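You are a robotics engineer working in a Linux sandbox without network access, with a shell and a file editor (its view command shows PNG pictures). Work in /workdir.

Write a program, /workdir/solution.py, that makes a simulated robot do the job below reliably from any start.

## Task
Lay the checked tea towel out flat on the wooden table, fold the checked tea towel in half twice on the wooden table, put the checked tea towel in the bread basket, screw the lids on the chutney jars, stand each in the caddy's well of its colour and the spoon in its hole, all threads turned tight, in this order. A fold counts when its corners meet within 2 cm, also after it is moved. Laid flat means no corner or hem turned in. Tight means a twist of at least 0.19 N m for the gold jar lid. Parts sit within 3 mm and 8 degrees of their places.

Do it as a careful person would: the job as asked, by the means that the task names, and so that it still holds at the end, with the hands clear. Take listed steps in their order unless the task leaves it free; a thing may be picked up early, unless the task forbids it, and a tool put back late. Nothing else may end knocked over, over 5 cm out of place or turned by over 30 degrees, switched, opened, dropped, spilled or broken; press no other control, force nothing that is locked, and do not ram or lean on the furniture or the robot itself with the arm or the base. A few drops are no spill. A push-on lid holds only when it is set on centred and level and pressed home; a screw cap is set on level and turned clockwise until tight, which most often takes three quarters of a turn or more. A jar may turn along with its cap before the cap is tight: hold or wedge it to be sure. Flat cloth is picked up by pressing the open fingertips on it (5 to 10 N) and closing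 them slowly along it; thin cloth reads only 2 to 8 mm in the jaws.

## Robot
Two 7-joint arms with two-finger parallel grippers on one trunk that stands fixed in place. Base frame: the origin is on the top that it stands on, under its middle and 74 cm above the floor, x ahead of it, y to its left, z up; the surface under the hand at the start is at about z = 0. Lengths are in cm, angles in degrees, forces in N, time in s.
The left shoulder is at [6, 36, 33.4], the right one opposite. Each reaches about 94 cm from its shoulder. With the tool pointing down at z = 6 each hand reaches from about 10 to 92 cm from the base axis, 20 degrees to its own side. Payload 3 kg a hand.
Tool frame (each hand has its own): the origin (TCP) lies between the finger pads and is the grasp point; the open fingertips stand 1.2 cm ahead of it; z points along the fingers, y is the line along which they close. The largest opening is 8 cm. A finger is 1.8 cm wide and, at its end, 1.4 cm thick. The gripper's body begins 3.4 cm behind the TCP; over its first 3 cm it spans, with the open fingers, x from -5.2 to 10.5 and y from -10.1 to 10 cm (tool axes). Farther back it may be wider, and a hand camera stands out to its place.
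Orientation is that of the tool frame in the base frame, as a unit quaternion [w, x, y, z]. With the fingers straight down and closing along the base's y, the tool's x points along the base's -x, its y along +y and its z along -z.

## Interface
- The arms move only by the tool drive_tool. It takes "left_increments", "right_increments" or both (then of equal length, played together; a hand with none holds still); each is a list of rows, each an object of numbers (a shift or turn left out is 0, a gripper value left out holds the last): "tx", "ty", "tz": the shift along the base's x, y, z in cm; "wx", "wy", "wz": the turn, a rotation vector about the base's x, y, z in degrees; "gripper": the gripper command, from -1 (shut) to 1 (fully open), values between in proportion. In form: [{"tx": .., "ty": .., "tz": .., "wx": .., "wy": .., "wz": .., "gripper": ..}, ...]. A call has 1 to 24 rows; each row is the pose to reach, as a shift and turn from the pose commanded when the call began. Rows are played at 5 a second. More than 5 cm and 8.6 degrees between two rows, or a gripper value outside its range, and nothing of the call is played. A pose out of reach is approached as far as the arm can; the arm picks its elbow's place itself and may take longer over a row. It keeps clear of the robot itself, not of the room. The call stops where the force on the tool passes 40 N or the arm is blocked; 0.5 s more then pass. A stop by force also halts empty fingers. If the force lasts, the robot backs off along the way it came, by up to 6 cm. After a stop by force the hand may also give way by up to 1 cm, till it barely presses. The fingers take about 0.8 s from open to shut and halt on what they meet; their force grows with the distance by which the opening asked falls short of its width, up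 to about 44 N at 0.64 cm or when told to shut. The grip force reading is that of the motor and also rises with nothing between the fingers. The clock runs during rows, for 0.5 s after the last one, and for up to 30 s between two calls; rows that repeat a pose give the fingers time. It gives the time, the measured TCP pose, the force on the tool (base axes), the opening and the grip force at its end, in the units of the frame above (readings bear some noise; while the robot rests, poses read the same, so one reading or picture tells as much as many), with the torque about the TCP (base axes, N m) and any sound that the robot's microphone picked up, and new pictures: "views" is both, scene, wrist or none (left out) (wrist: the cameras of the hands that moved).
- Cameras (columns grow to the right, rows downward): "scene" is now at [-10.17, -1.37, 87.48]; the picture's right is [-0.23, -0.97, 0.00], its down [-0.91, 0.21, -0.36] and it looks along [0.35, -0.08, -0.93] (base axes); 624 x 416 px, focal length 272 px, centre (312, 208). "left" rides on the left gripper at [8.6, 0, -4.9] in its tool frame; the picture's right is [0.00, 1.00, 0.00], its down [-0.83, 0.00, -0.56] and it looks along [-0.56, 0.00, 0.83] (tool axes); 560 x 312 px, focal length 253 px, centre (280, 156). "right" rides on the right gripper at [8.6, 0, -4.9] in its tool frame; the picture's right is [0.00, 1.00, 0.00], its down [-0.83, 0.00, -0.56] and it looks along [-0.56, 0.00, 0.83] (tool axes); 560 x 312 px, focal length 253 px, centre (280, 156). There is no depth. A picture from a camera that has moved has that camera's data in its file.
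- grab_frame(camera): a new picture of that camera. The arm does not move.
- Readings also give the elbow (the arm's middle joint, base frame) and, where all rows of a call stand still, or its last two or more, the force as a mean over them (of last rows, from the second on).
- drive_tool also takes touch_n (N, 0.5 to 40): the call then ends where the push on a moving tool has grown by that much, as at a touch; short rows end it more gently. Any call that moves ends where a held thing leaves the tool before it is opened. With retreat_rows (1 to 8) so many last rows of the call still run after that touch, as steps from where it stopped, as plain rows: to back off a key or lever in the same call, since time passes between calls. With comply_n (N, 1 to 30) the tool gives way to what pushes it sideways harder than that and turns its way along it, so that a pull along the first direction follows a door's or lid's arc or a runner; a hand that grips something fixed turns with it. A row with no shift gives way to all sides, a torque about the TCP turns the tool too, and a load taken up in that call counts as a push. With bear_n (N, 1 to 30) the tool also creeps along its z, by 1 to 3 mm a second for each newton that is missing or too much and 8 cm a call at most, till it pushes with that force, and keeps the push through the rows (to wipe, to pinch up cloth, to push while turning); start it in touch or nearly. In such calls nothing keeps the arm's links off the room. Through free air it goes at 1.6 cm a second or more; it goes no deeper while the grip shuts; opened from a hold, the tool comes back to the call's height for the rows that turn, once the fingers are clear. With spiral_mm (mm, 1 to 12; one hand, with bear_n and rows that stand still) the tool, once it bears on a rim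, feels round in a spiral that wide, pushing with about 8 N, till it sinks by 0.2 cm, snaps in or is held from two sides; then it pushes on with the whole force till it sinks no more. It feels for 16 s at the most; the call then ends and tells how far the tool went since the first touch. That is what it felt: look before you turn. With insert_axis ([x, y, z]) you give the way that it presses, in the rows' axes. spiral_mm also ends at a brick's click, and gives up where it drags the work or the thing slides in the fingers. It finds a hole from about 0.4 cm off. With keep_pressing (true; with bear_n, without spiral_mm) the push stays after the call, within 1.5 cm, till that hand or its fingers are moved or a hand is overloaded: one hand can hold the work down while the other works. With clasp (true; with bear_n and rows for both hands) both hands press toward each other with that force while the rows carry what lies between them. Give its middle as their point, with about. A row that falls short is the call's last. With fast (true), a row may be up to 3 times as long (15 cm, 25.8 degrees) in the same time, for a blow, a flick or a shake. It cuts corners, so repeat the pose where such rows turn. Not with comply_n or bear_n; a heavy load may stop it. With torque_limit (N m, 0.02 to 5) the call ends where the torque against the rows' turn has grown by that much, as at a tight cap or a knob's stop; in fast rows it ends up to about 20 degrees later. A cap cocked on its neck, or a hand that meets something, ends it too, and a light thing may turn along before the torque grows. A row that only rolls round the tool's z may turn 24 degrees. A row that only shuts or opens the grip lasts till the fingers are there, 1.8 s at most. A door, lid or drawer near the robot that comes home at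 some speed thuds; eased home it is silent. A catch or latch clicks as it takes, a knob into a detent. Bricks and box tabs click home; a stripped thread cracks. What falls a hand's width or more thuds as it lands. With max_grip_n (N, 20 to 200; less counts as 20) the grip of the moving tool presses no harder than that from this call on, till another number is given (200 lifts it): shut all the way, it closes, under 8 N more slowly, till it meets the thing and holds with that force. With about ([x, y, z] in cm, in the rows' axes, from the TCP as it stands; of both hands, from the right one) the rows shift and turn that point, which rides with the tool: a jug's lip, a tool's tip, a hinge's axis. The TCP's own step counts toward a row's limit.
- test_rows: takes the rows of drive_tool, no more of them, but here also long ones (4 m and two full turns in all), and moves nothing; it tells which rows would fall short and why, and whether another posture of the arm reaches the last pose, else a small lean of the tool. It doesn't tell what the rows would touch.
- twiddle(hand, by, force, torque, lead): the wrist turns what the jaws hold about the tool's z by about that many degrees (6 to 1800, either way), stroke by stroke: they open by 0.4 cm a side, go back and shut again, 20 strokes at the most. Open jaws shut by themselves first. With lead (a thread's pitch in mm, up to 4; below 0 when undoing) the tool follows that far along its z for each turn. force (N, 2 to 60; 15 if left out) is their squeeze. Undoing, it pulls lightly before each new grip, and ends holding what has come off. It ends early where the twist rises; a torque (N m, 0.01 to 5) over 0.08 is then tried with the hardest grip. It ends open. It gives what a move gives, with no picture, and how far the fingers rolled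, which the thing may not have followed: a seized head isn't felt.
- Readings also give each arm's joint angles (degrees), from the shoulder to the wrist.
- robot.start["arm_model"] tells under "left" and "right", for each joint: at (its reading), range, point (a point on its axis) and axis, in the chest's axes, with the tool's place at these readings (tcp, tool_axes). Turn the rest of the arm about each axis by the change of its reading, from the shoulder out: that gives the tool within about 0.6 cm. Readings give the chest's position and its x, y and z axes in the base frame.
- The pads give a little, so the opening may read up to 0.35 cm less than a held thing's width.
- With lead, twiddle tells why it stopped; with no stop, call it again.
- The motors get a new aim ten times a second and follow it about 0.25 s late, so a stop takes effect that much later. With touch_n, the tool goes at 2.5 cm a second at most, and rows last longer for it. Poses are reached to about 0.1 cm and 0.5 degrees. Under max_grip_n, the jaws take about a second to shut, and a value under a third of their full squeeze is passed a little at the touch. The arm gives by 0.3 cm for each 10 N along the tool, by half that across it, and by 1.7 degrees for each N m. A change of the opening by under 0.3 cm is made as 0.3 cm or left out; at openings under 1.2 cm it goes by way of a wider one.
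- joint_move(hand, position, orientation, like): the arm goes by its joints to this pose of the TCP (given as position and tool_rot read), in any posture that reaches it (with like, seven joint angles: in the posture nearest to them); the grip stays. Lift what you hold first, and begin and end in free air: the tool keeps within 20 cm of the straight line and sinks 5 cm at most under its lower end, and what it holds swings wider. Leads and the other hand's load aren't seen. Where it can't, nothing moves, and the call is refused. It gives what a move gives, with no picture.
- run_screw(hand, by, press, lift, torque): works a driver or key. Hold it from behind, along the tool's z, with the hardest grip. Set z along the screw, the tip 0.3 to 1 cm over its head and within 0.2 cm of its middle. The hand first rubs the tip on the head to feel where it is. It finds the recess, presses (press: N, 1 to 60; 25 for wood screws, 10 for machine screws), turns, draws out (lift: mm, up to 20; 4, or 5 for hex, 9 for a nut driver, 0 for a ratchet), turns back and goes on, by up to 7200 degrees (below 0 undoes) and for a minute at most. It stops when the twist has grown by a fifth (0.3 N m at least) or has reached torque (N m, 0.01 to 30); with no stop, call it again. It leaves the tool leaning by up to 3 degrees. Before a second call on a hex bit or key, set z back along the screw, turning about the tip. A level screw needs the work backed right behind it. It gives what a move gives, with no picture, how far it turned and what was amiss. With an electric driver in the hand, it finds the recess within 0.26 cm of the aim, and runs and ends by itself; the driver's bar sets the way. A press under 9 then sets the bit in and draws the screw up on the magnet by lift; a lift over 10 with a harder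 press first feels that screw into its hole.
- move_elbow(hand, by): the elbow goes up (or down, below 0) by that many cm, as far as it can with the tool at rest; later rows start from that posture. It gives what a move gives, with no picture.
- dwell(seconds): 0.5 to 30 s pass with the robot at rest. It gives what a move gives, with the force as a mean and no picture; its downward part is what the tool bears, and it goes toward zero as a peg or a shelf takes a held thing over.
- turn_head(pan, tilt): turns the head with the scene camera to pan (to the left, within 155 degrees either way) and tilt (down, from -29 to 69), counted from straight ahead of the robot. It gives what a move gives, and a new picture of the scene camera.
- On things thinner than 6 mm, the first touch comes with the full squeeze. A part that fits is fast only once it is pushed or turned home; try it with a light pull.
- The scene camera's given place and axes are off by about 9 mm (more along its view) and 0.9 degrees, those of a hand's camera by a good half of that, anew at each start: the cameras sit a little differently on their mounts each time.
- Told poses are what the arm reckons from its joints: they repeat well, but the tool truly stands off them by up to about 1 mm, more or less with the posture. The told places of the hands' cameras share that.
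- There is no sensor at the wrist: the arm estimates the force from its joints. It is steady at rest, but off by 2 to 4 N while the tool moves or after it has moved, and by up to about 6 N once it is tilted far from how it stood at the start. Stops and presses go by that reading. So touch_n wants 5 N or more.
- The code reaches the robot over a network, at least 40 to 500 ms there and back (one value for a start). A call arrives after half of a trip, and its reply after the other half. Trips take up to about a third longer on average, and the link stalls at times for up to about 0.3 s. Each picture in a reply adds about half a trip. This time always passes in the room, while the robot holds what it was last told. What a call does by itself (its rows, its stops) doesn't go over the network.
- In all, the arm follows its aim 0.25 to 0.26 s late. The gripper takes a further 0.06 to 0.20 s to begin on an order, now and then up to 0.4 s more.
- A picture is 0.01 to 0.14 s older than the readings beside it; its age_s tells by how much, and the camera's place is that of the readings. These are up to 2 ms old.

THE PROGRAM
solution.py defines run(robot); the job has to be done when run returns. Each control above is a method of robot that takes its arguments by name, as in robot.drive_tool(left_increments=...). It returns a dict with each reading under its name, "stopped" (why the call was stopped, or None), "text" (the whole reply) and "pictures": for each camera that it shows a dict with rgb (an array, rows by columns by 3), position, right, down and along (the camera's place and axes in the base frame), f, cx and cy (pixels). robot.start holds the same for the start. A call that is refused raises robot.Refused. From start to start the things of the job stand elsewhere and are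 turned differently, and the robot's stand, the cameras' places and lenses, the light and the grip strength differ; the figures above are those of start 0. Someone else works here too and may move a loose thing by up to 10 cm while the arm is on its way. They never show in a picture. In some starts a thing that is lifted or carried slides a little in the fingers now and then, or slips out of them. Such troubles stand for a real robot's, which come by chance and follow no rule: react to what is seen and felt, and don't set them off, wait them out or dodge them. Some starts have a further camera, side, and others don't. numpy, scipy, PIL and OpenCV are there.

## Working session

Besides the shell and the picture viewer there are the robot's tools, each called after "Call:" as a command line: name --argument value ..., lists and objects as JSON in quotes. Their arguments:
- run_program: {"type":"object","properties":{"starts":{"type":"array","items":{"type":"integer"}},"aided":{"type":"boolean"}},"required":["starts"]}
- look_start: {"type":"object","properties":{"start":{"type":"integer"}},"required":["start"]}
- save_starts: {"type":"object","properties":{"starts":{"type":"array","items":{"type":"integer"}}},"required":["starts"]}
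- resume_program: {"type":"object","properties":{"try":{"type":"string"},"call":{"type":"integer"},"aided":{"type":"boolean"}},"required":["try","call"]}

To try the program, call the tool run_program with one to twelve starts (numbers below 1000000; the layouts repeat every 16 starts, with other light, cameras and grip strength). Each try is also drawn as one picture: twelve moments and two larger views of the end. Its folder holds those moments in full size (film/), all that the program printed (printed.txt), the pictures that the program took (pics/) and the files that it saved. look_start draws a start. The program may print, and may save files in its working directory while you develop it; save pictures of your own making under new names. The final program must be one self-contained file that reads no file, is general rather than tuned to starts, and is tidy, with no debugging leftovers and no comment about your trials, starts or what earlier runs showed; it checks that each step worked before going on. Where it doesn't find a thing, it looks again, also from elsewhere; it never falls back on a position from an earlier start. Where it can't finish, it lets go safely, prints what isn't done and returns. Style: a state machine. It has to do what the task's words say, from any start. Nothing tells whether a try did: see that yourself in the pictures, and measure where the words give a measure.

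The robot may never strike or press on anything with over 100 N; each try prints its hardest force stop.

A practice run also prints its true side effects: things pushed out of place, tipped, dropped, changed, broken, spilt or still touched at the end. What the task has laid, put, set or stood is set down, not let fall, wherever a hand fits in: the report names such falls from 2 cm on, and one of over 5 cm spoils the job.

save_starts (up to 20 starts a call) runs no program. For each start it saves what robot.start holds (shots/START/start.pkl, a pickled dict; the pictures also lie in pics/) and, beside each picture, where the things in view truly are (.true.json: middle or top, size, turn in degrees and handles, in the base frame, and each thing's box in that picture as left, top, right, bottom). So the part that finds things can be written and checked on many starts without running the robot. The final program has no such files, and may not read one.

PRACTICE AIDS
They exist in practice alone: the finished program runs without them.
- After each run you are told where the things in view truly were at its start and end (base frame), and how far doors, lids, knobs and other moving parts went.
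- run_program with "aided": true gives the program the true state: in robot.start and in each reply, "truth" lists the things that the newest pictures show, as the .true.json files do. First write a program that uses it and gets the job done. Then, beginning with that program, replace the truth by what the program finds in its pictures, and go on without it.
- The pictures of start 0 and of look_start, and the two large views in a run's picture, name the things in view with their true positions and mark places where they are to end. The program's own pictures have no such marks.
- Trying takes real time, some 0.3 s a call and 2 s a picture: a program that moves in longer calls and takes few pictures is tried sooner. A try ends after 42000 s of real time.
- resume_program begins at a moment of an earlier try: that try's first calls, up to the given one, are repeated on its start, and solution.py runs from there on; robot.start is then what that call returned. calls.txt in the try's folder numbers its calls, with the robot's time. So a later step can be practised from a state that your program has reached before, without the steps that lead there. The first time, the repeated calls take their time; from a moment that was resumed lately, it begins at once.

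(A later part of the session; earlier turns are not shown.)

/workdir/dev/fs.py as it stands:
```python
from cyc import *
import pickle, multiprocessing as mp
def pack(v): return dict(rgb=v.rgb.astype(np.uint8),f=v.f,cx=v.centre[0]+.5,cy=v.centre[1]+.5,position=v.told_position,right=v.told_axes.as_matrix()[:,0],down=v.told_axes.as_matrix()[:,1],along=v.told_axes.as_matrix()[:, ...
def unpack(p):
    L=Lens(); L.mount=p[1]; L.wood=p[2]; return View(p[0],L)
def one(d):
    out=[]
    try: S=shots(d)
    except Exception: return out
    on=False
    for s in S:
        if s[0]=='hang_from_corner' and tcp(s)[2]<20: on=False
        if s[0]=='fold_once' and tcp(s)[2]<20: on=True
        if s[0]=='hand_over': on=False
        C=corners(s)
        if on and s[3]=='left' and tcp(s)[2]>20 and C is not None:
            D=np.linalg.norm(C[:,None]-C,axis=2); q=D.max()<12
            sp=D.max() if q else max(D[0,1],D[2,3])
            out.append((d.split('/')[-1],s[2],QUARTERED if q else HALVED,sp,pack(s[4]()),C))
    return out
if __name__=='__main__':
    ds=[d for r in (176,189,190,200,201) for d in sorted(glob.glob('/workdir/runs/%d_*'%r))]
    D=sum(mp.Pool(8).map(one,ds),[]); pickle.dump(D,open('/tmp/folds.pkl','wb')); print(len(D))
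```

```bash
cd /workdir && sed -n 255,390p src/g_towel.py
```

```text
    def pressing(self, places, shift, turn, yaw):
        """The left hand's pose for pressing on the towel, at the first place with room for this shift and turn."""
        for xy in np.atleast_2d(places):
            for angle in nearest_turn(yaw, mid_yaw("left", xy) - turn / 2, 180) + vec(0, 30, -30, 60, -60, 90, -90):
                press = pose(xy, 0, angle, 15 * math.cos(math.radians(angle)) * (xy[0] > 60))
                press = at_height(press, contact_height(press, LAYERS[self.stage]) - 0.3)
                if all(self.worker.is_free(shifted(press, k * shift, 0, k * turn), 8.0) for k in (0, 0.5, 1)):
                    return press
        raise Setback("there is no room for the hand at the towel")

    def slide(self, places, shift, turn, yaw):
        """Presses the left hand's open fingertips on the towel, draws it along and turns it."""
        worker, press = self.worker, self.pressing(places, shift, turn, yaw)
        worker.travel("left", at_height(press, 3), over=12, opening=8.0)
        worker.move(left=press, step=0.3)
        shares = np.linspace(0, 1, 1 + min(MAX_ROWS - 2, int(1 + norm(shift) / 0.7 + abs(turn) / 2)))[1:]
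        rows = [dict(zip(ROW_KEYS, vec(*(k * shift), 0, 0, 0, k * (2 - k) * turn))) for k in shares]
        worker.play({"left": rows + [dict(rows[-1], tz=z) for z in (0.3, 0.8)]})
        worker.lift("left", 10)
        self.place = self.place + shift

    def draw(self, shift, turn=0.0):
        """Slides and turns the towel: a spread one by its leading side, a strip nearer to the end that has farther to go."""
        box, offset = self.box, np.zeros(2)
        if self.stage <= FLAT:
            shares = np.abs([unit(shift) @ box.ahead, unit(shift) @ box.left])
            room = (vec(box.depth, box.breadth) / 2 - np.maximum(3.0, 1.5 + 5.4 * shares[::-1])) / (shares + 1e-6)
            offset = room.min() * unit(shift)
        elif self.stage == HALVED:
            offset = np.clip(turn * shift[1] / 4, -4, 9) * box.ahead
        way = shift + norm(offset) * toward(heading(offset) + turn) - offset
        places = [box.centre + share * offset for share in (1.0, 0.85, 0.7)]
        self.slide(places, way, turn, box.yaw + 90 if self.stage == HALVED else heading(shift))

    def grip_overhang(self, grasp):
        """Takes all layers that stand over the table's edge by their faces. Drawing back as it closes combs their tips out."""
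        worker = self.worker
        grasp = pose((grasp[0], TABLE_EDGE + FINGERTIP + 0.25), 0.1, *grasp[3:])
        worker.move(left=[pose(grasp, 22, grasp[3]), shifted(grasp, (0, 8), 11), shifted(grasp, (0, 5))], opening=6.5)
        worker.move(left=grasp, step=1.0, touch_n=8)
        worker.shut_gently("left", vec(0, 0.5, 0.4))

    def take_edge(self, fold):
        """Scoops up the cloth next to both ends of the edge that is to be folded over."""
        worker, missing = self.worker, HANDS
        for hand, z in zip(HANDS, (13, 8)):
            worker.travel(hand, fold.pose(hand, FLAP - 2.75, z), over=z + 2, opening=5.5)
        self.look_close("left")
        for _ in range(3):
            worker.scoop({hand: fold.pose(hand, FLAP, 0) for hand in missing}, -fold.way, 5.5)
            missing = [hand for hand in missing if not worker.has_cloth(hand)]
            if not missing:
                return
        raise Setback("the towel's edge could not be taken")

    def far_edge(self, guess, way):
        """The middle of the edge that trails on the table, and the way toward it; each camera gives what is near it."""
        points = [np.empty((0, 2))]
        for hand in HANDS:
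            towel = Towel(self.worker.view(hand), guess, LENGTH / 2 + 12, z=0.25, last_row=np.inf)
            if towel.found:
                points.append(towel.rim[np.abs((towel.rim - self.worker.pose(hand)[:2]) @ left_of(way)) < 19])
        return fit_end(np.concatenate(points), guess, way, LENGTH)

    def wipe_open(self, fold, flap):
        """Lets go of a folded-over edge. The trailing finger catches its turned-back hem, lifts it over and presses it.

        A step gives that finger's place from where the cloth was pinned, its height over the cloth and the jaws' opening.
        """
        back_off = [(-0.9, 1.3, 2.0), (-1.5, 1.3, 4.0), (-2.0, 1.3, 6.0)] + [(-2.2, 1.3, 8.0)] * 4
        stroke = [(-2.2, 0.6), (-2.2, 0.25), (-1.4, 0.2), (-0.6, 0.2), (0.2, 0.2), (0.9, 0.25), (1.6, 0.4), (2.3, 0.7),
                  (3.0, 0.95), (3.7, 0.9), (4.2, 0.6)] + [(FLAP, up) for up in (0.25, 0.0, -0.2, -0.28, 1.0, 3.0)]

        def at(hand, along, up, width):
            roll = np.interp(along, (0.2, 3.0), (4, 13))
            p = fold.pose(hand, along + np.interp(along, (0, FLAP), (-flap, -FLAP)) + width / 2, 0)
            slope = math.sin(math.radians(roll))
            z = contact_height(p, 2) + up + (width / 2 + 1.4) * slope
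            return tipped(shifted(p, -FINGERTIP * slope * fold.way, z), fold.way, roll)

        for steps in (back_off, [(along, up, np.clip(6.3 - along, 2.7, 8.0)) for along, up in stroke]):
            self.worker.play_grips({hand: [self.worker.pose(hand)] + [at(hand, *step) for step in steps] for hand in HANDS},
                                   [step[2] for step in steps])
        self.worker.move(**{hand: shifted(self.worker.pose(hand), -3 * fold.way, 8) for hand in HANDS})

    def stroke_down(self, touch, stroke):
        """Strokes a corner flat with the left hand's shut fingers, and presses it where they touch at the stroke's end."""
        worker = self.worker
        worker.travel("left", shifted(touch, -stroke, 4), over=touch[2] + 6, opening=0)
        worker.move(left=[shifted(touch, -stroke, 0.7), shifted(touch, z=0.25)], step=1.0)
        worker.move(left=[shifted(touch, z=-0.25), shifted(touch, z=0.4)], step=0.3)
        worker.lift("left", 8)

    # ---- states

    def survey(self):
        """Looks at the towel and picks the step that brings it on from how it lies."""
        towel = self.find_towel()
        if self.stage == HALVED and self.misfit(HALVED) < 4 and WIDTH < self.box.depth < LENGTH - 0.4 and self.smoothed < 2:
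            return self.stretch_strip
        if self.stage == CRUMPLED or self.misfit(self.stage) > TOLERANCE[self.stage]:
            self.stage = FLAT if self.misfit(FLAT) < 1.0 and towel.evenness(self.box) > 0.78 else CRUMPLED
        if self.stage == HALVED and self.box.breadth > self.box.depth:
            return self.turn_strip
        if self.misfit(FLAT) < 2.2 and self.box.centre[0] > CLEAR_AREA[0] and self.stroked < 3 and self.turned_corners():
            return self.stroke_corner
        if self.stage != CRUMPLED:
            if (np.abs(self.way_back()) > LEEWAY[self.stage]).any():
                return self.bring_back
            return {FLAT: self.fold_once, HALVED: self.fold_again, QUARTERED: self.take_corners}[self.stage]
        if self.laid and self.smoothed < 2 and self.misfit(FLAT) < 5.5:
            return self.smooth
        edge = towel.area > 0.57 * LENGTH * WIDTH and self.near_edge()
        if edge and self.laid < 3 and all(self.placed(hand, near_grasp(hand, edge[hand])) is not None for hand in HANDS):
            return self.lay_flat
        return self.hang_from_corner

    def fetch(self):
        """Draws a towel that the left hand cannot reach toward the middle of the table."""
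        worker = self.worker
        corner = self.free_corner("right")
        if corner is None:
            raise Setback("the towel lies out of reach")
        self.misses += 1
        worker.park("left")
        self.pinch_corner("right", corner, nearest_turn(corner.inward, mid_yaw("right", corner.xy), 180) - corner.inward)
        held = worker.pose("right")
        worker.carry(right=[at_height(held, 14), pose((40, max(held[1], -40)), 28, 0), pose((42, 2), 4, 45)])
        worker.release(["right"])
        self.place, self.misses = vec(38, -12), 0
        return self.survey

    def hang_from_corner(self):
        """Lifts the towel by one corner and trails it down, so that the opposite corner comes to lie at its end."""
        worker, towel = self.worker, self.towel
```

```bash
cd /workdir && cat src/a_base.py src/d_towel.py
```

```text
"""Folds the tea towel into the bread basket, closes the chutney jars and fills the caddy.

Lengths are in cm, angles in degrees and forces in N, all in the base frame. A pose is
[x, y, z, yaw, lean, roll]: with the last three at zero the fingers point down and close along y;
lean tips them toward the heading `yaw` (away from the hand camera), roll toward `yaw` + 90.
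"""
import contextlib
import itertools
import math
from functools import partial

import cv2
import numpy as np
from scipy import ndimage
from scipy.optimize import least_squares, minimize
from scipy.spatial.transform import Rotation

HANDS = ("left", "right")
SHOULDER = {"left": np.array([6.0, 36.0]), "right": np.array([6.0, -36.0])}
MID_YAW = {"left": -45.0, "right": 45.0}  # middle of the wrist's range, counted from the arm's heading
YAW_RANGE = 135.0
MAX_ROWS = 24
ROW_KEYS = ("tx", "ty", "tz", "wx", "wy", "wz")


class Setback(Exception):
    """A step did not work as planned; the state machine looks again and repeats it."""


class OutOfReach(Setback):
    """A hand did not get to a pose."""


# ---------------------------------------------------------------- geometry

def vec(*values):
    return np.array(values, float)


def norm(v):
    return float(np.linalg.norm(v))


def unit(v):
    return np.asarray(v, float) / max(norm(v), 1e-9)


def heading(v):
    return math.degrees(math.atan2(v[1], v[0]))


def toward(angle):
    return vec(math.cos(math.radians(angle)), math.sin(math.radians(angle)))


def left_of(v):
    return vec(-v[1], v[0])


def nearest_turn(angle, wanted, period=360.0):
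    """The angle, changed by whole periods, that lies nearest to `wanted`."""
    return (angle - wanted + period / 2) % period - period / 2 + wanted


def pose(xy, z, yaw=0.0, lean=0.0, roll=0.0):
    return vec(xy[0], xy[1], z, yaw, lean, roll)


def shifted(p, xy=(0.0, 0.0), z=0.0, yaw=0.0):
    return p + pose(xy, z, yaw)


def at_height(p, z):
    return pose(p, z, *p[3:])


def rotation(p):
    return Rotation.from_euler("ZXY", [p[3], p[5], 180.0 - p[4]], degrees=True)


def mid_yaw(hand, xy):
    """The yaw at which the wrist stands in the middle of its range over this place."""
    return heading(np.asarray(xy[:2]) - SHOULDER[hand]) + MID_YAW[hand]


def gripper_value(opening):
    return float(np.clip(opening / 4.0 - 1.0, -1.0, 1.0))


def rows_along(poses, opening=None):
    """The rows that lead from the first of these poses through the others."""
    rows, turn = [], np.zeros(3)
    for p in poses[1:]:
        short = (rotation(p) * rotation(poses[0]).inv()).as_rotvec(degrees=True)
        turn = min((short + 360 * k * unit(short) for k in (-1, 0, 1)), key=lambda t, last=turn: norm(t - last))
        rows.append(dict(zip(ROW_KEYS, map(float, np.r_[p[:3] - poses[0][:3], turn]))))
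        if opening is not None:
            rows[-1]["gripper"] = gripper_value(opening)
    return rows


# ---------------------------------------------------------------- motion

class Arms:
    """Moves the hands through poses and keeps the newest readings."""

    def __init__(self, robot):
        self.robot = robot
        self.reading = robot.start

    def call(self, name, **arguments):
        try:
            reply = getattr(self.robot, name)(**arguments)
        except self.robot.Refused as refusal:
            raise Setback(f"{name} was refused: {refusal}") from refusal
        if "left_position" in reply:
            self.reading = reply
        return reply

    def rotation(self, hand):
        w, x, y, z = self.reading[hand + "_tool_rot"]
        return Rotation.from_quat([x, y, z, w])

    def pose(self, hand):
        position = self.reading[hand + "_position"]
        yaw, roll, pitch = self.rotation(hand).as_euler("ZXY", degrees=True)
        return vec(*position, nearest_turn(yaw, mid_yaw(hand, position)), nearest_turn(180.0 - pitch, 0.0), roll)

    def width(self, hand):
        return self.reading[hand + "_width"]

    def force(self, hand):
        return np.array(self.reading[hand + "_ft_force"], float)

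    def stopped_by(self, words):
        return words in (self.reading["stopped"] or "")

    def play(self, rows, **options):
        """Plays raw rows, given for each hand; tells whether all of them were played."""
        increments = {hand + "_increments": list(hand_rows) for hand, hand_rows in rows.items()}
        return not self.call("drive_tool", **increments, **options)["stopped"]

    def _steps(self, paths, step):
        """Cuts the hands' paths into equally many poses that are short enough for a row each."""
        steps = {hand: [self.pose(hand)] for hand in paths}
        for index in range(max(len(path) for path in paths.values())):
            goals = [path[min(index, len(path) - 1)] for path in paths.values()]
            changes = [goal - steps[hand][-1] for hand, goal in zip(paths, goals)]
            count = math.ceil(max(max(norm(c[:3]) / step, np.abs(c[3:]).sum() / 8.3, 1e-3) for c in changes))
            for hand, change in zip(paths, changes):
                start = steps[hand][-1]
                steps[hand] += [start + change * i / count for i in range(1, count + 1)]
        return steps

    def move(self, step=4.5, opening=None, touch_n=None, max_grip_n=None, **paths):
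        """Moves each named hand to a pose or through a list of poses.

        Returns True on arrival and False where `touch_n` ended the move; any other stop is a setback.
        """
        paths = {hand: np.atleast_2d(np.array(path, float)) for hand, path in paths.items()}
        options = {key: value for key, value in (("touch_n", touch_n), ("max_grip_n", max_grip_n)) if value}
        steps = self._steps(paths, step)
        for first in range(0, len(next(iter(steps.values()))) - 1, MAX_ROWS):
            chunk = {hand: poses[first:first + MAX_ROWS + 1] for hand, poses in steps.items()}
            if not self.play({hand: rows_along(poses, opening) for hand, poses in chunk.items()}, **options):
                if touch_n and self.stopped_by("as was asked"):
                    return False
                raise Setback(self.reading["stopped"].split(";")[0])
            for hand, poses in chunk.items():
                now = self.pose(hand)
                if norm(now[:3] - poses[-1][:3]) > 1.5 or (rotation(now) * rotation(poses[-1]).inv()).magnitude() > 0.15:
                    raise OutOfReach(f"the {hand} hand fell short of {np.round(poses[-1], 1).tolist()}")
        return True

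    def lift(self, hand, z, **options):
        """Raises the hand straight up to this height, if it is lower."""
        if self.pose(hand)[2] < z - 0.2:
            self.move(**{hand: at_height(self.pose(hand), z)}, **options)

    def grip(self, hands, opening, **options):
        hands = [hands] if isinstance(hands, str) else hands
        self.play({hand: [{"gripper": gripper_value(opening)}] * 2 for hand in hands}, **options)

    def reaches(self, hand, path):
        """Tells whether the hand can follow this path from where it is."""
        corners = [self.pose(hand)] + list(np.atleast_2d(np.array(path, float)))
        poses = corners[:1]
        for a, b in zip(corners, corners[1:]):
            count = math.ceil(max(np.abs(b - a)[3:].sum() / 60.0, 1e-3))
            poses += [a + (b - a) * i / count for i in range(1, count + 1)]
        reply = self.robot.test_rows(**{hand + "_increments": rows_along(poses)})
        return hand + " hand would fall short" not in reply


# ---------------------------------------------------------------- finding the towel

LENGTH, WIDTH, CHECK = 39.6, 31.5, 1.98
FINGER_ROW = 228  # a hand camera sees its own fingers below this row


class Corner:
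    """A point of the towel's outline, the heading from it into the cloth, and how like a true corner it looks."""

    def __init__(self, xy, inward, likeness):
        self.xy, self.inward, self.likeness = xy, inward, likeness


class Rectangle:
    """A rectangle on the table; `ahead` is the direction of its sides that lies nearest to x."""

    def __init__(self, centre, yaw, depth, breadth):
        self.centre, self.yaw, self.depth, self.breadth = centre, yaw, depth, breadth
        self.ahead, self.left = toward(yaw), toward(yaw + 90)

    def point(self, ahead, left):
        return self.centre + np.multiply.outer(ahead, self.ahead) + np.multiply.outer(left, self.left)

    def corners(self):
        return self.point(self.depth / 2 * vec(-1, -1, 1, 1), self.breadth / 2 * vec(-1, 1, 1, -1))

    def local(self, xy):
        return (xy - self.centre) @ np.array([self.ahead, self.left]).T

    def contains(self, xy, margin=0.0):
        return bool((np.abs(self.local(xy)) < vec(self.depth, self.breadth) / 2 + margin).all())

    def clip(self, xy, inset):
        """The nearest point that lies at least this far inside."""
        room = vec(self.depth, self.breadth) / 2 - inset
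        return self.point(*np.clip(self.local(xy), -room, room))


def checks(along, across):
    """The redness of the weave at these distances from the outer edges of a red check."""
    first, second = (np.clip(0.5 + 1.5 * np.sin(np.pi * d / CHECK), 0, 1) for d in (along, across))
    return 0.25 * (first + second) + 0.5 * first * second


def woodiness(red, yellow):
    """A measure of colour that is lower for both the white and the red of the cloth than for the wood next to it."""
    return yellow - 0.6 * np.maximum(red - yellow - 0.15, 0)


def correlation(a, b):
    a, b = (x - x.mean(axis=-1, keepdims=True) for x in (a, b))
    return (a * b).sum(axis=-1) / np.sqrt((a * a).sum(axis=-1) * (b * b).sum(axis=-1) + 1e-9)


class Towel:
    """The towel as one picture shows it, mapped onto the level z. Its red checks tell it from other things."""

    def __init__(self, view, near, reach=32.0, z=0.15, last_row=FINGER_ROW):
        grid = self.grid = Grid(near - reach, near + reach, 0.14)
        colours = view.sample(grid.xy, z)
        seen = np.isfinite(colours[..., 0]) & (view.project(with_height(grid.xy, z))[..., 1] < last_row)
        red, yellow = (np.where(seen, tint, 0).astype(np.float32)
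                       for tint in view.tint(cv2.GaussianBlur(np.nan_to_num(colours), (0, 0), 1.0)))
        self.redness = red
        spots = cv2.morphologyEx(((red > 0.12) & (red - yellow > 0.3)).astype(np.uint8), cv2.MORPH_OPEN, grid.disc(0.3))
        labels, count = ndimage.label(cv2.dilate(spots, grid.disc(2.2)))
        numbers = [ndimage.label(spots * (labels == label))[1] for label in range(1, count + 1)]
        self.found = max(numbers, default=0) >= 3
        if not self.found:
            return
        mask = self.cloth_around(spots * (labels == 1 + np.argmax(numbers)), red, yellow, seen)
        contour = max(cv2.findContours(mask, cv2.RETR_EXTERNAL, cv2.CHAIN_APPROX_NONE)[0], key=cv2.contourArea)
        self.mask = cv2.drawContours(np.zeros_like(mask), [contour], 0, 1, cv2.FILLED)
        self.soft_mask = cv2.GaussianBlur(self.mask.astype(np.float32), (0, 0), 1.0)
        self.outline = grid.low + grid.cell * contour[:, 0]
        self.centre = grid.xy[self.mask > 0].mean(axis=0)
        self.area = self.mask.sum() * grid.cell ** 2
        self.in_sight = cv2.erode(seen.astype(np.uint8), grid.disc(0.7), borderValue=0)
        self.rim = self.outline[self.in_sight[contour[:, 0, 1], contour[:, 0, 0]] > 0]
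        self.whole = len(self.rim) == len(self.outline)

    def cloth_around(self, spots, red, yellow, seen):
        """Tells cloth from the wood next to it, even where that shines."""
        grid = self.grid
        distance = ndimage.distance_transform_edt(spots == 0) * grid.cell
        core = cv2.morphologyEx(spots, cv2.MORPH_CLOSE, grid.disc(2.4)) > 0
        shade = woodiness(red, yellow)
        cloth = grid.mean_where(shade, core & (cv2.dilate(spots, grid.disc(0.3)) == 0), 2.0)
        shade = np.minimum(shade - cloth, 0.3)
        wood = grid.mean_over(cv2.dilate(grid.mean_over(shade * seen, 0.4), grid.disc(1.5)), 0.8)
        for _ in range(3):
            mask = seen & (((shade < wood / 2) & (distance < 3.4)) | (core & (shade < 0.09)))
            mask = cv2.morphologyEx(mask.astype(np.uint8), cv2.MORPH_OPEN, grid.disc(0.15))
            bare = seen & (ndimage.binary_fill_holes(cv2.dilate(mask, grid.disc(0.3))) == 0) & (shade > 0.02)
            wood = grid.mean_where(shade, bare, 0.6)
        filled = ndimage.binary_fill_holes(mask).astype(np.uint8)
        return filled & cv2.dilate(cv2.morphologyEx(filled, cv2.MORPH_OPEN, grid.disc(0.9)), grid.disc(0.45))

    def corners(self, least=0.72):
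        """The true corners that lie flat and free, the clearest first."""
        cover = self.grid.at(self.grid.mean_over(self.mask, 2.0), self.outline)
        peaks = (cover == ndimage.minimum_filter1d(cover, 31, mode="wrap")) & (cover > 0.15) & (cover < 0.4)
        peaks &= self.grid.at(self.in_sight, self.outline) > 0.9
        fitted = sorted((self.fit_corner(xy) for xy in self.outline[peaks]), key=lambda corner: -corner.likeness)
        return [corner for i, corner in enumerate(fitted)
                if corner.likeness > least and all(norm(corner.xy - other.xy) > 2 for other in fitted[:i])]

    def inward_at(self, xy, radius):
        close = (self.mask > 0) & (np.linalg.norm(self.grid.xy - xy, axis=2) < radius)
        return heading(self.grid.xy[close].mean(axis=0) - xy)

    def fit_corner(self, guess):
        """Fits two square edges to the outline here and compares the cloth between them with the weave."""
        steps = np.arange(0.3, 4.6, 0.3)
        rim = np.concatenate([np.c_[steps, 0 * steps + gap] for gap in (0.2, 0.45, -0.2, -0.45)])
        rim, side = np.r_[rim, rim[:, ::-1]], np.tile(np.sign(rim[:, 1]), 2)
        shifts, inward = np.arange(-0.75, 0.76, 0.15), self.inward_at(guess, 3.5)
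        places = guess + np.array(list(itertools.product(shifts, shifts)))
        best = (-1.0,)
        for angle in inward + np.arange(-12, 12.1, 2):
            edges = np.array([toward(angle - 45), toward(angle + 45)])
            fits = (2 * self.grid.at(self.soft_mask, places[:, None] + rim @ edges) - 1) @ side / len(side)
            best = max(best, (fits.max(), angle, places[fits.argmax()], edges), key=lambda trial: trial[0])
        fit, angle, xy, edges = best
        patch = np.array(list(itertools.product(steps, steps)))
        weaves = np.array([checks(*(patch + CHECK * vec(*phase)).T) for phase in itertools.product((0, 1), (0, 1))])
        return Corner(xy, angle, min(fit, correlation(weaves, self.grid.at(self.redness, xy + patch @ edges)).max()))

    def edge_end(self, corner, side):
        """The corner at the end of a straight long edge, though it be rumpled; or None. `side` is 1 for the left edge."""
        xy, way, step = corner.xy, toward(corner.inward + 45 * side), LENGTH / 8
        for _ in range(7):
            ring = self.outline[np.abs(np.linalg.norm(self.outline - xy, axis=1) - step) < 0.11] - xy
            if not len(ring) or (ring @ way).max() < 0.94 * step:
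                return None
            way = unit(ring[(ring @ way).argmax()])
            xy = xy + step * way
        return Corner(xy + step * way, heading(way) - 135 * side, 0.0)

    def tip(self, direction):
        """The end of the towel in this direction: a true corner if one lies there, else its farthest point."""
        reach = self.outline @ direction
        corners = [corner for corner in self.corners(0.6) if corner.xy @ direction > reach.max() - 2.5]
        xy = self.outline[reach.argmax()]
        return corners[0] if corners else Corner(xy, self.inward_at(xy, 7.0), 0.0)

    def continuity(self, corner):
        """How well the weave runs on from the towel's middle to a corner; it breaks where one layer ends on another."""
        steps, shares = np.arange(-3.6, 3.7, 0.4), []
        patch = np.array([xy for xy in itertools.product(steps, steps) if norm(xy) < 3.62])
        waves = np.exp(1j * np.pi / CHECK * patch @ np.array([toward(angle) for angle in range(0, 180, 2)]).T)
        for middle in np.linspace(self.centre, corner.xy + 5 * toward(corner.inward), 7):
            red = self.grid.at(self.redness, middle + patch)
            power = np.abs((red - red.mean()) @ waves / len(red)) ** 2
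            shares.append(2 * (power.max() + np.roll(power, -power.argmax())[35:56].max()) / (red.var() + 1e-9))
        return min(shares)

    def long_side(self, corner):
        """1 if a corner's long edge is its left one, -1 if it is its right one, and 0 where that does not show."""
        left, right = (((self.outline - corner.xy) @ toward(corner.inward + turn)).max() for turn in (45, -45))
        return int(np.sign(left - right)) if max(left, right) > WIDTH + 0.5 else 0

    def rectangle(self):
        """The rectangle along the outline's four sides, and how far the outline strays from it."""
        centre, _, angle = cv2.minAreaRect(self.outline.astype(np.float32))
        centre, yaw = np.array(centre), nearest_turn(angle, 0.0, 90.0)
        for _ in range(3):
            local = (self.outline - centre) @ np.array([toward(yaw), toward(yaw + 90)]).T
            sides = np.c_[local, -local]
            nearest = (sides - sides.max(axis=0)).argmax(axis=1)
            offsets = np.array([np.median(sides[nearest == i, i]) for i in range(4)])
            across, gaps = (sides[np.arange(len(sides)), (nearest + k) % 4] for k in (1, 0))
            gaps = gaps - offsets[nearest]
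            centre = centre + (offsets[:2] - offsets[2:]) / 2 @ np.array([toward(yaw), toward(yaw + 90)])
            yaw -= math.degrees(np.clip(gaps, -0.5, 0.5) @ across / (across @ across))
        box = Rectangle(centre, yaw, *(offsets[:2] + offsets[2:] + self.grid.cell))
        missing = max(np.linalg.norm(self.outline - corner, axis=1).min() for corner in box.corners())
        return box, max(np.abs(gaps).max(), missing - 0.3)

    def notch(self, box):
        """How wide the step is that layers which don't meet leave at the rectangle's far left corner."""
        first, second = (self.outline[(self.outline @ toward(box.yaw + turn)).argmax()] for turn in (20, 70))
        return norm(first - second)

    def evenness(self, box):
        """How well the worst patch of the rectangle shows one regular weave that runs along its sides."""
        steps = np.arange(-2.8, 2.9, 0.4)
        patch = np.array(list(itertools.product(steps, steps)))
        phases = np.arange(0, 2 * CHECK, CHECK / 6)
        weaves = np.array([checks(*(patch + phase).T) for phase in itertools.product(phases, phases)])
        spans = [np.linspace(3.4 - size / 2, size / 2 - 3.4, round(size / 3.5)) for size in (box.depth, box.breadth)]
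        return min(correlation(weaves, self.grid.at(self.redness, box.point(*(patch + middle).T))).max()
                   for middle in itertools.product(*spans))


def fit_end(outline, end, way, breadth):
    """Fits the end of a strip about this broad to points of its outline; returns its middle and the way toward it."""
    expected = breadth
    for _ in range(12):
        along, across = ((outline - end) @ np.array([way, left_of(way)]).T).T
        beside, side = np.abs(across) - breadth / 2, np.sign(across)
        front = along > beside
        gaps = np.where(front, along, beside)
        used = (along > -9) & (np.abs(gaps) < 4) & (np.hypot(along, beside) > 2)
        if min((used & front).sum(), (used & ~front).sum()) < 15:
            raise Setback("the edge to fold onto is not to be seen")
        slopes = np.c_[front, ~front * side, ~front / 2, np.where(front, -across, side * along)]
        weights = used / np.sqrt(np.maximum(np.abs(gaps), 0.15))
        ahead, left, wider, turn = np.linalg.lstsq(np.r_[slopes * weights[:, None], [(0, 0, 2, 0)]],
                                                   np.r_[gaps * weights, 2 * (expected - breadth)], rcond=None)[0]
        end, way, breadth = end + ahead * way + left * left_of(way), toward(heading(way) + math.degrees(turn)), breadth + wider
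    return end, way
```

```bash
cd /workdir/dev && cat fs2.py && python3 fs2.py | tail -70; cat ed.py; cat fb.sh tidy.sh; cat full.py
```

```text
from fs import *
cv2.setNumThreads(1)
D=pickle.load(open('/tmp/folds.pkl','rb'))
def one(i):
    a,b,st,sp,p,C=D[i]; T=Towel(unpack(p),vec(52,36),32)
    if not T.found or not T.whole: return None
    box,s=T.rectangle(); size=np.sort([box.depth,box.breadth])-SIZE[st]
    return (i,a,b,st,sp,s,T.evenness(box),size,box.corners()[:,1].max()>TABLE_EDGE+.5,box.yaw,box.centre)
R=[r for r in mp.Pool(8).map(one,range(len(D))) if r]; pickle.dump(R,open('/tmp/foldsR.pkl','wb'))
for st in (HALVED,QUARTERED):
    X=[r for r in R if r[3]==st]; G=[r for r in X if r[4]<2.05]
    print(st,len(X),len(G),'size',np.percentile([r[7] for r in G],[0,2,98,100],axis=0).T.round(1).tolist(),'even',np.percentile([r[6] for r in G],[0,2,10,50]).round(2))
    for r in X:
        if r[4]>2.3 or r[5]>(1.5 if st==HALVED else 1.0) or r[6]<.5: print('  %s@%d sp%.1f s%.1f e%.2f %s %s'%(r[1].replace('start',''),r[2],r[4],r[5],r[6],r[7].round(1),'over'*int(r[8])),end=';')
    print()
2 199 136 size [[-0.5, -0.4, 0.1, 0.1], [-3.9, -0.9, 0.4, 0.5]] even [0.5  0.68 0.84 0.92]
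  176_47@206 sp2.6 s0.7 e0.95 [-0.3 -0.3] over;  176_48@222 sp1.4 s1.6 e0.50 [ 0.1 -1.5] over;  176_48@230 sp1.4 s2.3 e0.80 [-0.2 -1.1] ;  176_51@233 sp2.4 s1.0 e0.91 [-0.1  0. ] over;  176_52@208 sp2.6 s1.1 e0.94 [-0.1 -0.1] over;  189_54@235 sp2.5 s0.7 e0.92 [-0.   0.1] over;  189_58@241 sp2.0 s1.6 e0.78 [-0.2 -0.8] over;  189_58@249 sp3.0 s1.1 e0.90 [-0.7  0.4] over;  189_58@257 sp2.9 s1.0 e0.90 [-0.4  0.1] over;  189_63@215 sp2.4 s0.8 e0.95 [-0.1  0.2] over;  200_1@215 sp2.4 s1.3 e0.94 [-0.1  0.1] over;  200_1@549 sp2.5 s0.6 e0.91 [-0.2  0.1] over;  200_2@231 sp2.4 s0.9 e0.86 [-0.1  0.5] ;  200_2@255 sp6.1 s2.1 e0.73 [-0.9  0.9] ;  200_3@292 sp10.5 s3.6 e0.37 [  0.2 -22.5] over;  200_3@687 sp2.4 s0.7 e0.91 [-0.2  0.4] over;  200_3@695 sp2.4 s0.8 e0.88 [-0.   0.4] over;  200_4@561 sp2.8 s0.6 e0.84 [-0.3 -0.1] ;  200_4@570 sp2.7 s0.4 e0.82 [-0.2  0.1] over;  200_4@578 sp2.6 s1.5 e0.87 [-0.2  0.1] over;  200_5@214 sp2.1 s1.5 e0.93 [-0.2 -0.1] over;  201_1@513 sp2.9 s0.6 e0.78 [-0.3 -0. ] ;  201_1@522 sp2.6 s0.5 e0.80 [-0.2  0.1] over;  201_1@530 sp2.8 s1.5 e0.82 [-0.2 -0.1] over;  201_11@236 sp1.8 s2.7 e0.94 [-0.3 -0. ] over;  201_3@281 sp2.1 s3.8 e0.25 [  0.8 -21.9] over;  201_3@599 sp2.3 s2.8 e0.77 [ 0.4 -0.1] over;  201_4@279 sp2.5 s0.6 e0.94 [-0.2  0.2] over;  201_7@221 sp2.5 s1.1 e0.93 [0.  0.3] over;  201_7@480 sp4.9 s1.1 e0.35 [-1.8  0. ] ;  201_7@489 sp5.2 s2.1 e0.37 [-1.6  0.2] over;  201_7@497 sp5.4 s2.5 e0.43 [-1.7  0.1] over;  201_7@780 sp2.5 s1.4 e0.67 [-0.6  0.3] ;  201_7@789 sp2.4 s0.9 e0.81 [-0.3  0.5] over;  201_9@214 sp3.1 s1.0 e0.75 [-0.3 -0. ] ;  201_9@223 sp2.8 s1.5 e0.87 [0.1 0.1] over;  201_9@231 sp2.9 s1.8 e0.80 [0.1 0.1] over;  201_9@239 sp2.9 s1.2 e0.77 [0.2 0.1] over;  201_9@247 sp2.6 s2.1 e0.82 [0.1 0.2] over;  201_9@255 sp2.5 s2.3 e0.82 [-0.1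  0.1] over;  201_9@513 sp2.1 s1.5 e0.86 [-0.1  0.1] over;  201_9@521 sp2.0 s2.3 e0.82 [-0.  0.] over;  201_9@670 sp1.5 s2.2 e0.82 [-0.3 -0.3] over;
3 180 146 size [[-2.5, -1.0, 0.4, 0.5], [-1.1, -1.0, 0.4, 0.5]] even [0.15 0.2  0.31 0.91]
  176_43@233 sp1.6 s4.4 e0.38 [-0.2 -0.6] over;  176_44@248 sp1.9 s5.0 e0.23 [-0.1 -1. ] over;  176_45@223 sp1.9 s5.0 e0.26 [ 0.  -1.1] over;  176_45@252 sp1.4 s2.4 e0.18 [-0.4 -1.1] ;  176_46@221 sp2.1 s5.0 e0.27 [-0.1 -0.9] over;  176_46@229 sp1.8 s1.3 e0.91 [-0.   0.3] over;  176_47@222 sp1.8 s4.4 e0.41 [-0.7 -0.5] over;  176_49@222 sp1.4 s4.1 e0.27 [-0.1 -0.7] over;  176_49@230 sp4.2 s2.3 e0.55 [0.2 0.5] over;  176_49@238 sp4.3 s1.9 e0.56 [0.4 0.5] over;  176_49@246 sp4.4 s1.9 e0.57 [0.5 0.6] over;  176_49@254 sp4.3 s1.9 e0.63 [0.3 0.6] over;  176_51@249 sp1.3 s4.7 e0.36 [-0.4 -0.6] over;  176_51@257 sp1.5 s1.0 e0.94 [-0.1  0. ] over;  176_52@224 sp1.8 s4.6 e0.50 [-2.5 -0.6] over;  189_53@231 sp2.1 s5.4 e0.29 [-0.6 -0.6] over;  189_54@251 sp1.7 s5.1 e0.17 [-0.1 -1. ] over;  189_55@231 sp1.8 s4.1 e0.26 [ 0.2 -0.8] over;  189_56@238 sp1.5 s4.3 e0.28 [-0.  -0.6] over;  189_57@224 sp2.5 s4.5 e0.39 [-0.2 -0.8] over;  189_58@273 sp2.3 s0.9 e0.18 [ 0.1 -0.4] over;  189_58@281 sp2.0 s1.0 e0.92 [ 0.  -0.4] over;  189_59@238 sp1.7 s5.1 e0.31 [-0.1 -0.8] over;  189_60@230 sp1.4 s4.5 e0.31 [-0.2 -0.6] over;  189_61@235 sp1.4 s4.2 e0.15 [ 0.2 -0.8] over;  189_62@235 sp1.2 s4.1 e0.35 [-0.  -0.8] over;  189_63@231 sp2.0 s4.6 e0.21 [-0.2 -0.9] over;  189_64@255 sp1.7 s4.9 e0.32 [-1.6 -0.6] over;  189_64@263 sp1.4 s2.0 e0.91 [-0.1 -0.1] over;  200_0@233 sp1.0 s4.2 e0.37 [-0.  -0.6] over;  200_1@231 sp1.9 s4.1 e0.40 [-0.4 -0.7] over;  200_1@589 sp1.6 s4.1 e0.34 [-0.4 -0.7] over;  200_3@250 sp1.4 s3.0 e0.40 [-1.  -0.5] over;  200_4@234 sp2.2 s3.9 e0.49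 [-0.7 -0.5] over;  200_4@594 sp2.8 s5.1 e0.40 [-2.4 -0.4] over;  200_4@602 sp6.4 s3.1 e0.59 [1.1 0.6] over;  200_4@611 sp6.4 s3.1 e0.59 [1.1 0.7] over;  200_4@620 sp6.4 s3.1 e0.58 [1.1 0.8] over;  200_5@238 sp1.4 s4.1 e0.32 [ 0.1 -0.8] over;  200_6@262 sp1.4 s5.7 e0.30 [-0.1 -0.9] over;  201_0@236 sp1.6 s4.4 e0.29 [-0.1 -0.6] over;  201_0@618 sp2.9 s0.9 e0.20 [ 0.1 -0.5] over;  201_0@626 sp2.6 s0.7 e0.91 [ 0.2 -0. ] over;  201_0@642 sp2.6 s0.6 e0.91 [0.3 0. ] over;  201_1@230 sp1.6 s4.1 e0.39 [-0.1 -0.7] over;  201_1@546 sp2.8 s4.5 e0.31 [-0.9 -0.9] over;  201_1@570 sp2.5 s0.6 e0.93 [-0.  0.] over;  201_10@250 sp2.3 s2.9 e0.17 [ 0.  -0.9] over;  201_10@258 sp2.1 s1.2 e0.81 [0.1 0.4] over;  201_11@252 sp1.8 s4.3 e0.32 [-0.6 -0.6] over;  201_11@260 sp1.6 s1.4 e0.92 [-0.3 -0. ] over;  201_11@276 sp1.5 s1.4 e0.93 [-0.1  0. ] over;  201_11@665 sp1.6 s1.0 e0.41 [-0.4 -0.5] over;  201_11@689 sp1.7 s1.6 e0.92 [-0.1 -0.3] over;  201_3@239 sp1.3 s3.7 e0.40 [-0.1 -0.4] over;  201_4@295 sp1.6 s3.6 e0.43 [-1.  -0.4] over;  201_4@819 sp3.0 s0.6 e0.27 [-0.3 -0.3] over;  201_4@827 sp2.4 s0.7 e0.91 [0.1 0.1] over;  201_4@843 sp2.3 s0.6 e0.91 [0.1 0.1] over;  201_5@235 sp1.2 s4.1 e0.30 [-0.2 -0.7] over;  201_6@349 sp2.1 s0.6 e0.38 [ 0.2 -0.7] over;  201_7@237 sp1.6 s4.5 e0.30 [-0.2 -0.8] over;  201_7@245 sp1.7 s1.5 e0.91 [-0.1  0.2] over;  201_7@253 sp1.7 s1.9 e0.90 [-0.1  0.3] over;  201_7@261 sp1.7 s2.0 e0.90 [-0.1  0.2] over;  201_7@829 sp2.9 s2.3 e0.21 [ 0.1 -0.8] over;  201_7@837 sp4.3 s1.2 e0.68 [0.4 0.2] ;  201_7@845 sp4.3 s1.1 e0.71 [0.3 0.2] ;  201_7@853 sp4.1 s1.2 e0.71 [0.2 0.2] over;  201_7@868 sp4.2 s0.9 e0.73 [0. 0.] ;  201_8@246 sp1.6 s4.5 e0.41 [-0.5 -0.4] over;  201_8@254 sp1.4 s1.7 e0.91 [-0.2  0.1] over;  201_8@262 sp1.4 s1.8 e0.92 [-0.2  0.1] over;  201_8@553 sp2.4 s1.6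 e0.43 [-0.3 -0.4] over;
class Ed:
    def __init__(s, p): s.p = '/workdir/' + p; s.s = open(s.p).read()
    def __enter__(s): return s
    def __exit__(s, t, *a):
        if t is None: open(s.p, 'w').write(s.s)
    def rep(s, a, b):
        assert s.s.count(a) == 1, (s.s.count(a), a); s.s = s.s.replace(a, b)
    def between(s, a, b, new):
        i = s.s.index(a); j = s.s.index(b, i) if b else len(s.s); s.s = s.s[:i] + new + s.s[j:]
#!/bin/bash
cd /workdir; dev/build.sh dev/clib.py dev/flib.py src/z_main.py dev/full.py "$@"
#!/bin/bash
cd /workdir; cat src/[a-z]_*.py > solution.py; python3 -m pyflakes solution.py; grep -n -E "\blog\(|\bsee\(|open\(" solution.py | grep -v -E "np.log|wipe_open"; wc -l solution.py; md5sum solution.py
_run, _wt = run, work_through
def hook(cls, name, after=None):
    f = getattr(cls, name)
    def g(self, *a, **k):
        if name == 'survey' and time.time() - _T0 > LIMIT[0] * 60 and self.stage == CRUMPLED or time.time() - _T0 > LIMIT[1] * 60: raise SystemExit
        if name == 'take_spoon' and not LIMIT[2]: raise SystemExit
        log(name, getattr(self, 'colour', ''), self.worker.reading['time_s'], 'call', NCALL[0])
        try: r = f(self, *a, **k)
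        except Setback as e: log('SETBACK', e); raise
        if after: after(self)
        return r
    g.__name__ = name; setattr(cls, name, g)
def after(cls, name, fn):
    f = getattr(cls, name)
    def g(self, *a, **k):
        r = f(self, *a, **k); fn(self, r, *a); return r
    g.__name__ = name; setattr(cls, name, g)
def hooks():
    instrument(None, None)
    for n in 'survey hang_from_corner stretch_diagonal spread_from_edge spread_from_side lay_flat smooth bring_back fold_once turn_strip stretch_strip open_flap fold_again take_corners hand_over recover fetch smooth_in_basket stroke_corner'.split():
        if hasattr(TowelWork, n): hook(TowelWork, n)
    hook(TowelWork, 'put_in_basket'); hook(TowelWork, 'check_basket', lambda T: log('   BASKET', T.basket.centre, T.basket.yaw, tw(), spreadc()))
    for n in 'get_ready set_upright take_spoon cap_jar screw_lid reseat_lid stand_jar stand_spoon pick_up_spoon straighten_spoon check_result recover'.split(): hook(JarWork, n)
    after(Worker, 'scoop', lambda w, r, pins, *a: (log('   scoop', *['%s %s w%.2f' % (h[0], pins[h][:2], w.width(h)) for h in pins]), [w.view(h) for h in pins if VIEWS and len(pins) == 1]))
    _wo, _pg = TowelWork.wipe_open, Worker.play_grips
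    def wo(T, fold, flap):
        w = T.worker
        def pg(w, *a):
            r = _pg(w, *a)
            if 'out of reach' in w.reading['text']: log('   SHORT', w.reading['text'].split('\n')[-1][:150])
            if TRUTH and VIEWS: [w.view(h) for h in HANDS]; rel(fold, 'step')
            return r
        if TRUTH: w.call('grab_frame', camera='scene'); rel(fold, 'low flap %.2f' % flap)
        Worker.play_grips = pg
        try: _wo(T, fold, flap)
        finally: Worker.play_grips = _pg
        if TRUTH: w.call('grab_frame', camera='scene'); rel(fold, 'wiped')
        LAST[:] = [fold]
    TowelWork.wipe_open = wo
    after(TowelWork, 'fold_once', lambda T, r: (T.worker.call('grab_frame', camera='scene'), rel(LAST[0], 'pressed')) if TRUTH else 0)
    after(TowelWork, 'hand_over', lambda T, r: offs(T.worker, 'given', 'right') if TRUTH else 0)
    after(Worker, 'release', lambda w, r, h, *a: offs(w, 'free', 'right') if TRUTH and a == (3.0, 8.0) else 0)
    after(TowelWork, 'far_edge', lambda T, r, g, *a: log('   far_edge', g, r[0] - g, '%.1f' % heading(r[1])))
    after(Worker, 'press_down', lambda w, r, t, o: log('   press', *['%s F%.1f dz%.2f r%.2f' % (h[0], w.force(h)[2], w.pose(h)[2] - t[h][2], w.pose(h)[5] - t[h][5]) for h in t]))
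    after(Worker, 'shut_gently', lambda w, r, h, *a: offs(w, 'shut', h) if TRUTH else 0)
    after(TowelWork, 'let_go_outward', lambda T, r: offs(T.worker, 'let go', 'left') if TRUTH else 0)
    _g = Worker.grip
    def grip(self, h, o, **k):
        _g(self, h, o, **k)
        if o == 0: log('   grip', h, self.width(h))
    Worker.grip = grip
    _fb = find_basket
    def fb(view, near, reach):
        r = _fb(view, near, reach); t = [x for x in true('basket') if 'centre' in x]
        log('   basket', r and (r.centre, r.yaw), t and (t[0]['centre'][:2], t[0]['yaw'] + 90)); return r
    globals()['find_basket'] = fb
def rel(fold, tag):
    t = true('towel')
    if not t: return
    c = np.array(t[0]['own_corners']); E = np.array([fold.way, left_of(fold.way)]).T; q = (c[:, :2] - fold.origin) @ E
    log('  ', tag, *['%d:(%.1f,%.1f|%.1f)' % (i, *q[i], c[i, 2]) for i in range(4)], spreadc() if abs(fold.way[1]) > .7 else '')
LAST = []
VIEWS = False
LIMIT = (35, 80, True)
def work_through(work, state, *a):
    if isinstance(work, TowelWork):
        w = work.worker; log('MOUNTS', [l.mount.tolist() for l in w.lenses.values()]); log('WOOD', [l.wood.tolist() for l in w.lenses.values()]); log('POSTS', np.array(w.posts).tolist())
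    return _wt(work, state, *a)
def run(robot):
    hooks()
    import traceback, sys; sys.stdout = _LOG
    try: _run(robot)
    except SystemExit: pass
    except Exception: log(traceback.format_exc()); builtins.print('CRASH', file=sys.__stdout__)
    finally:
        log('end call', NCALL[0], round(time.time() - _T0)); pickle.dump(TRUTH.get('all'), open('truth.pkl', 'wb'))
```

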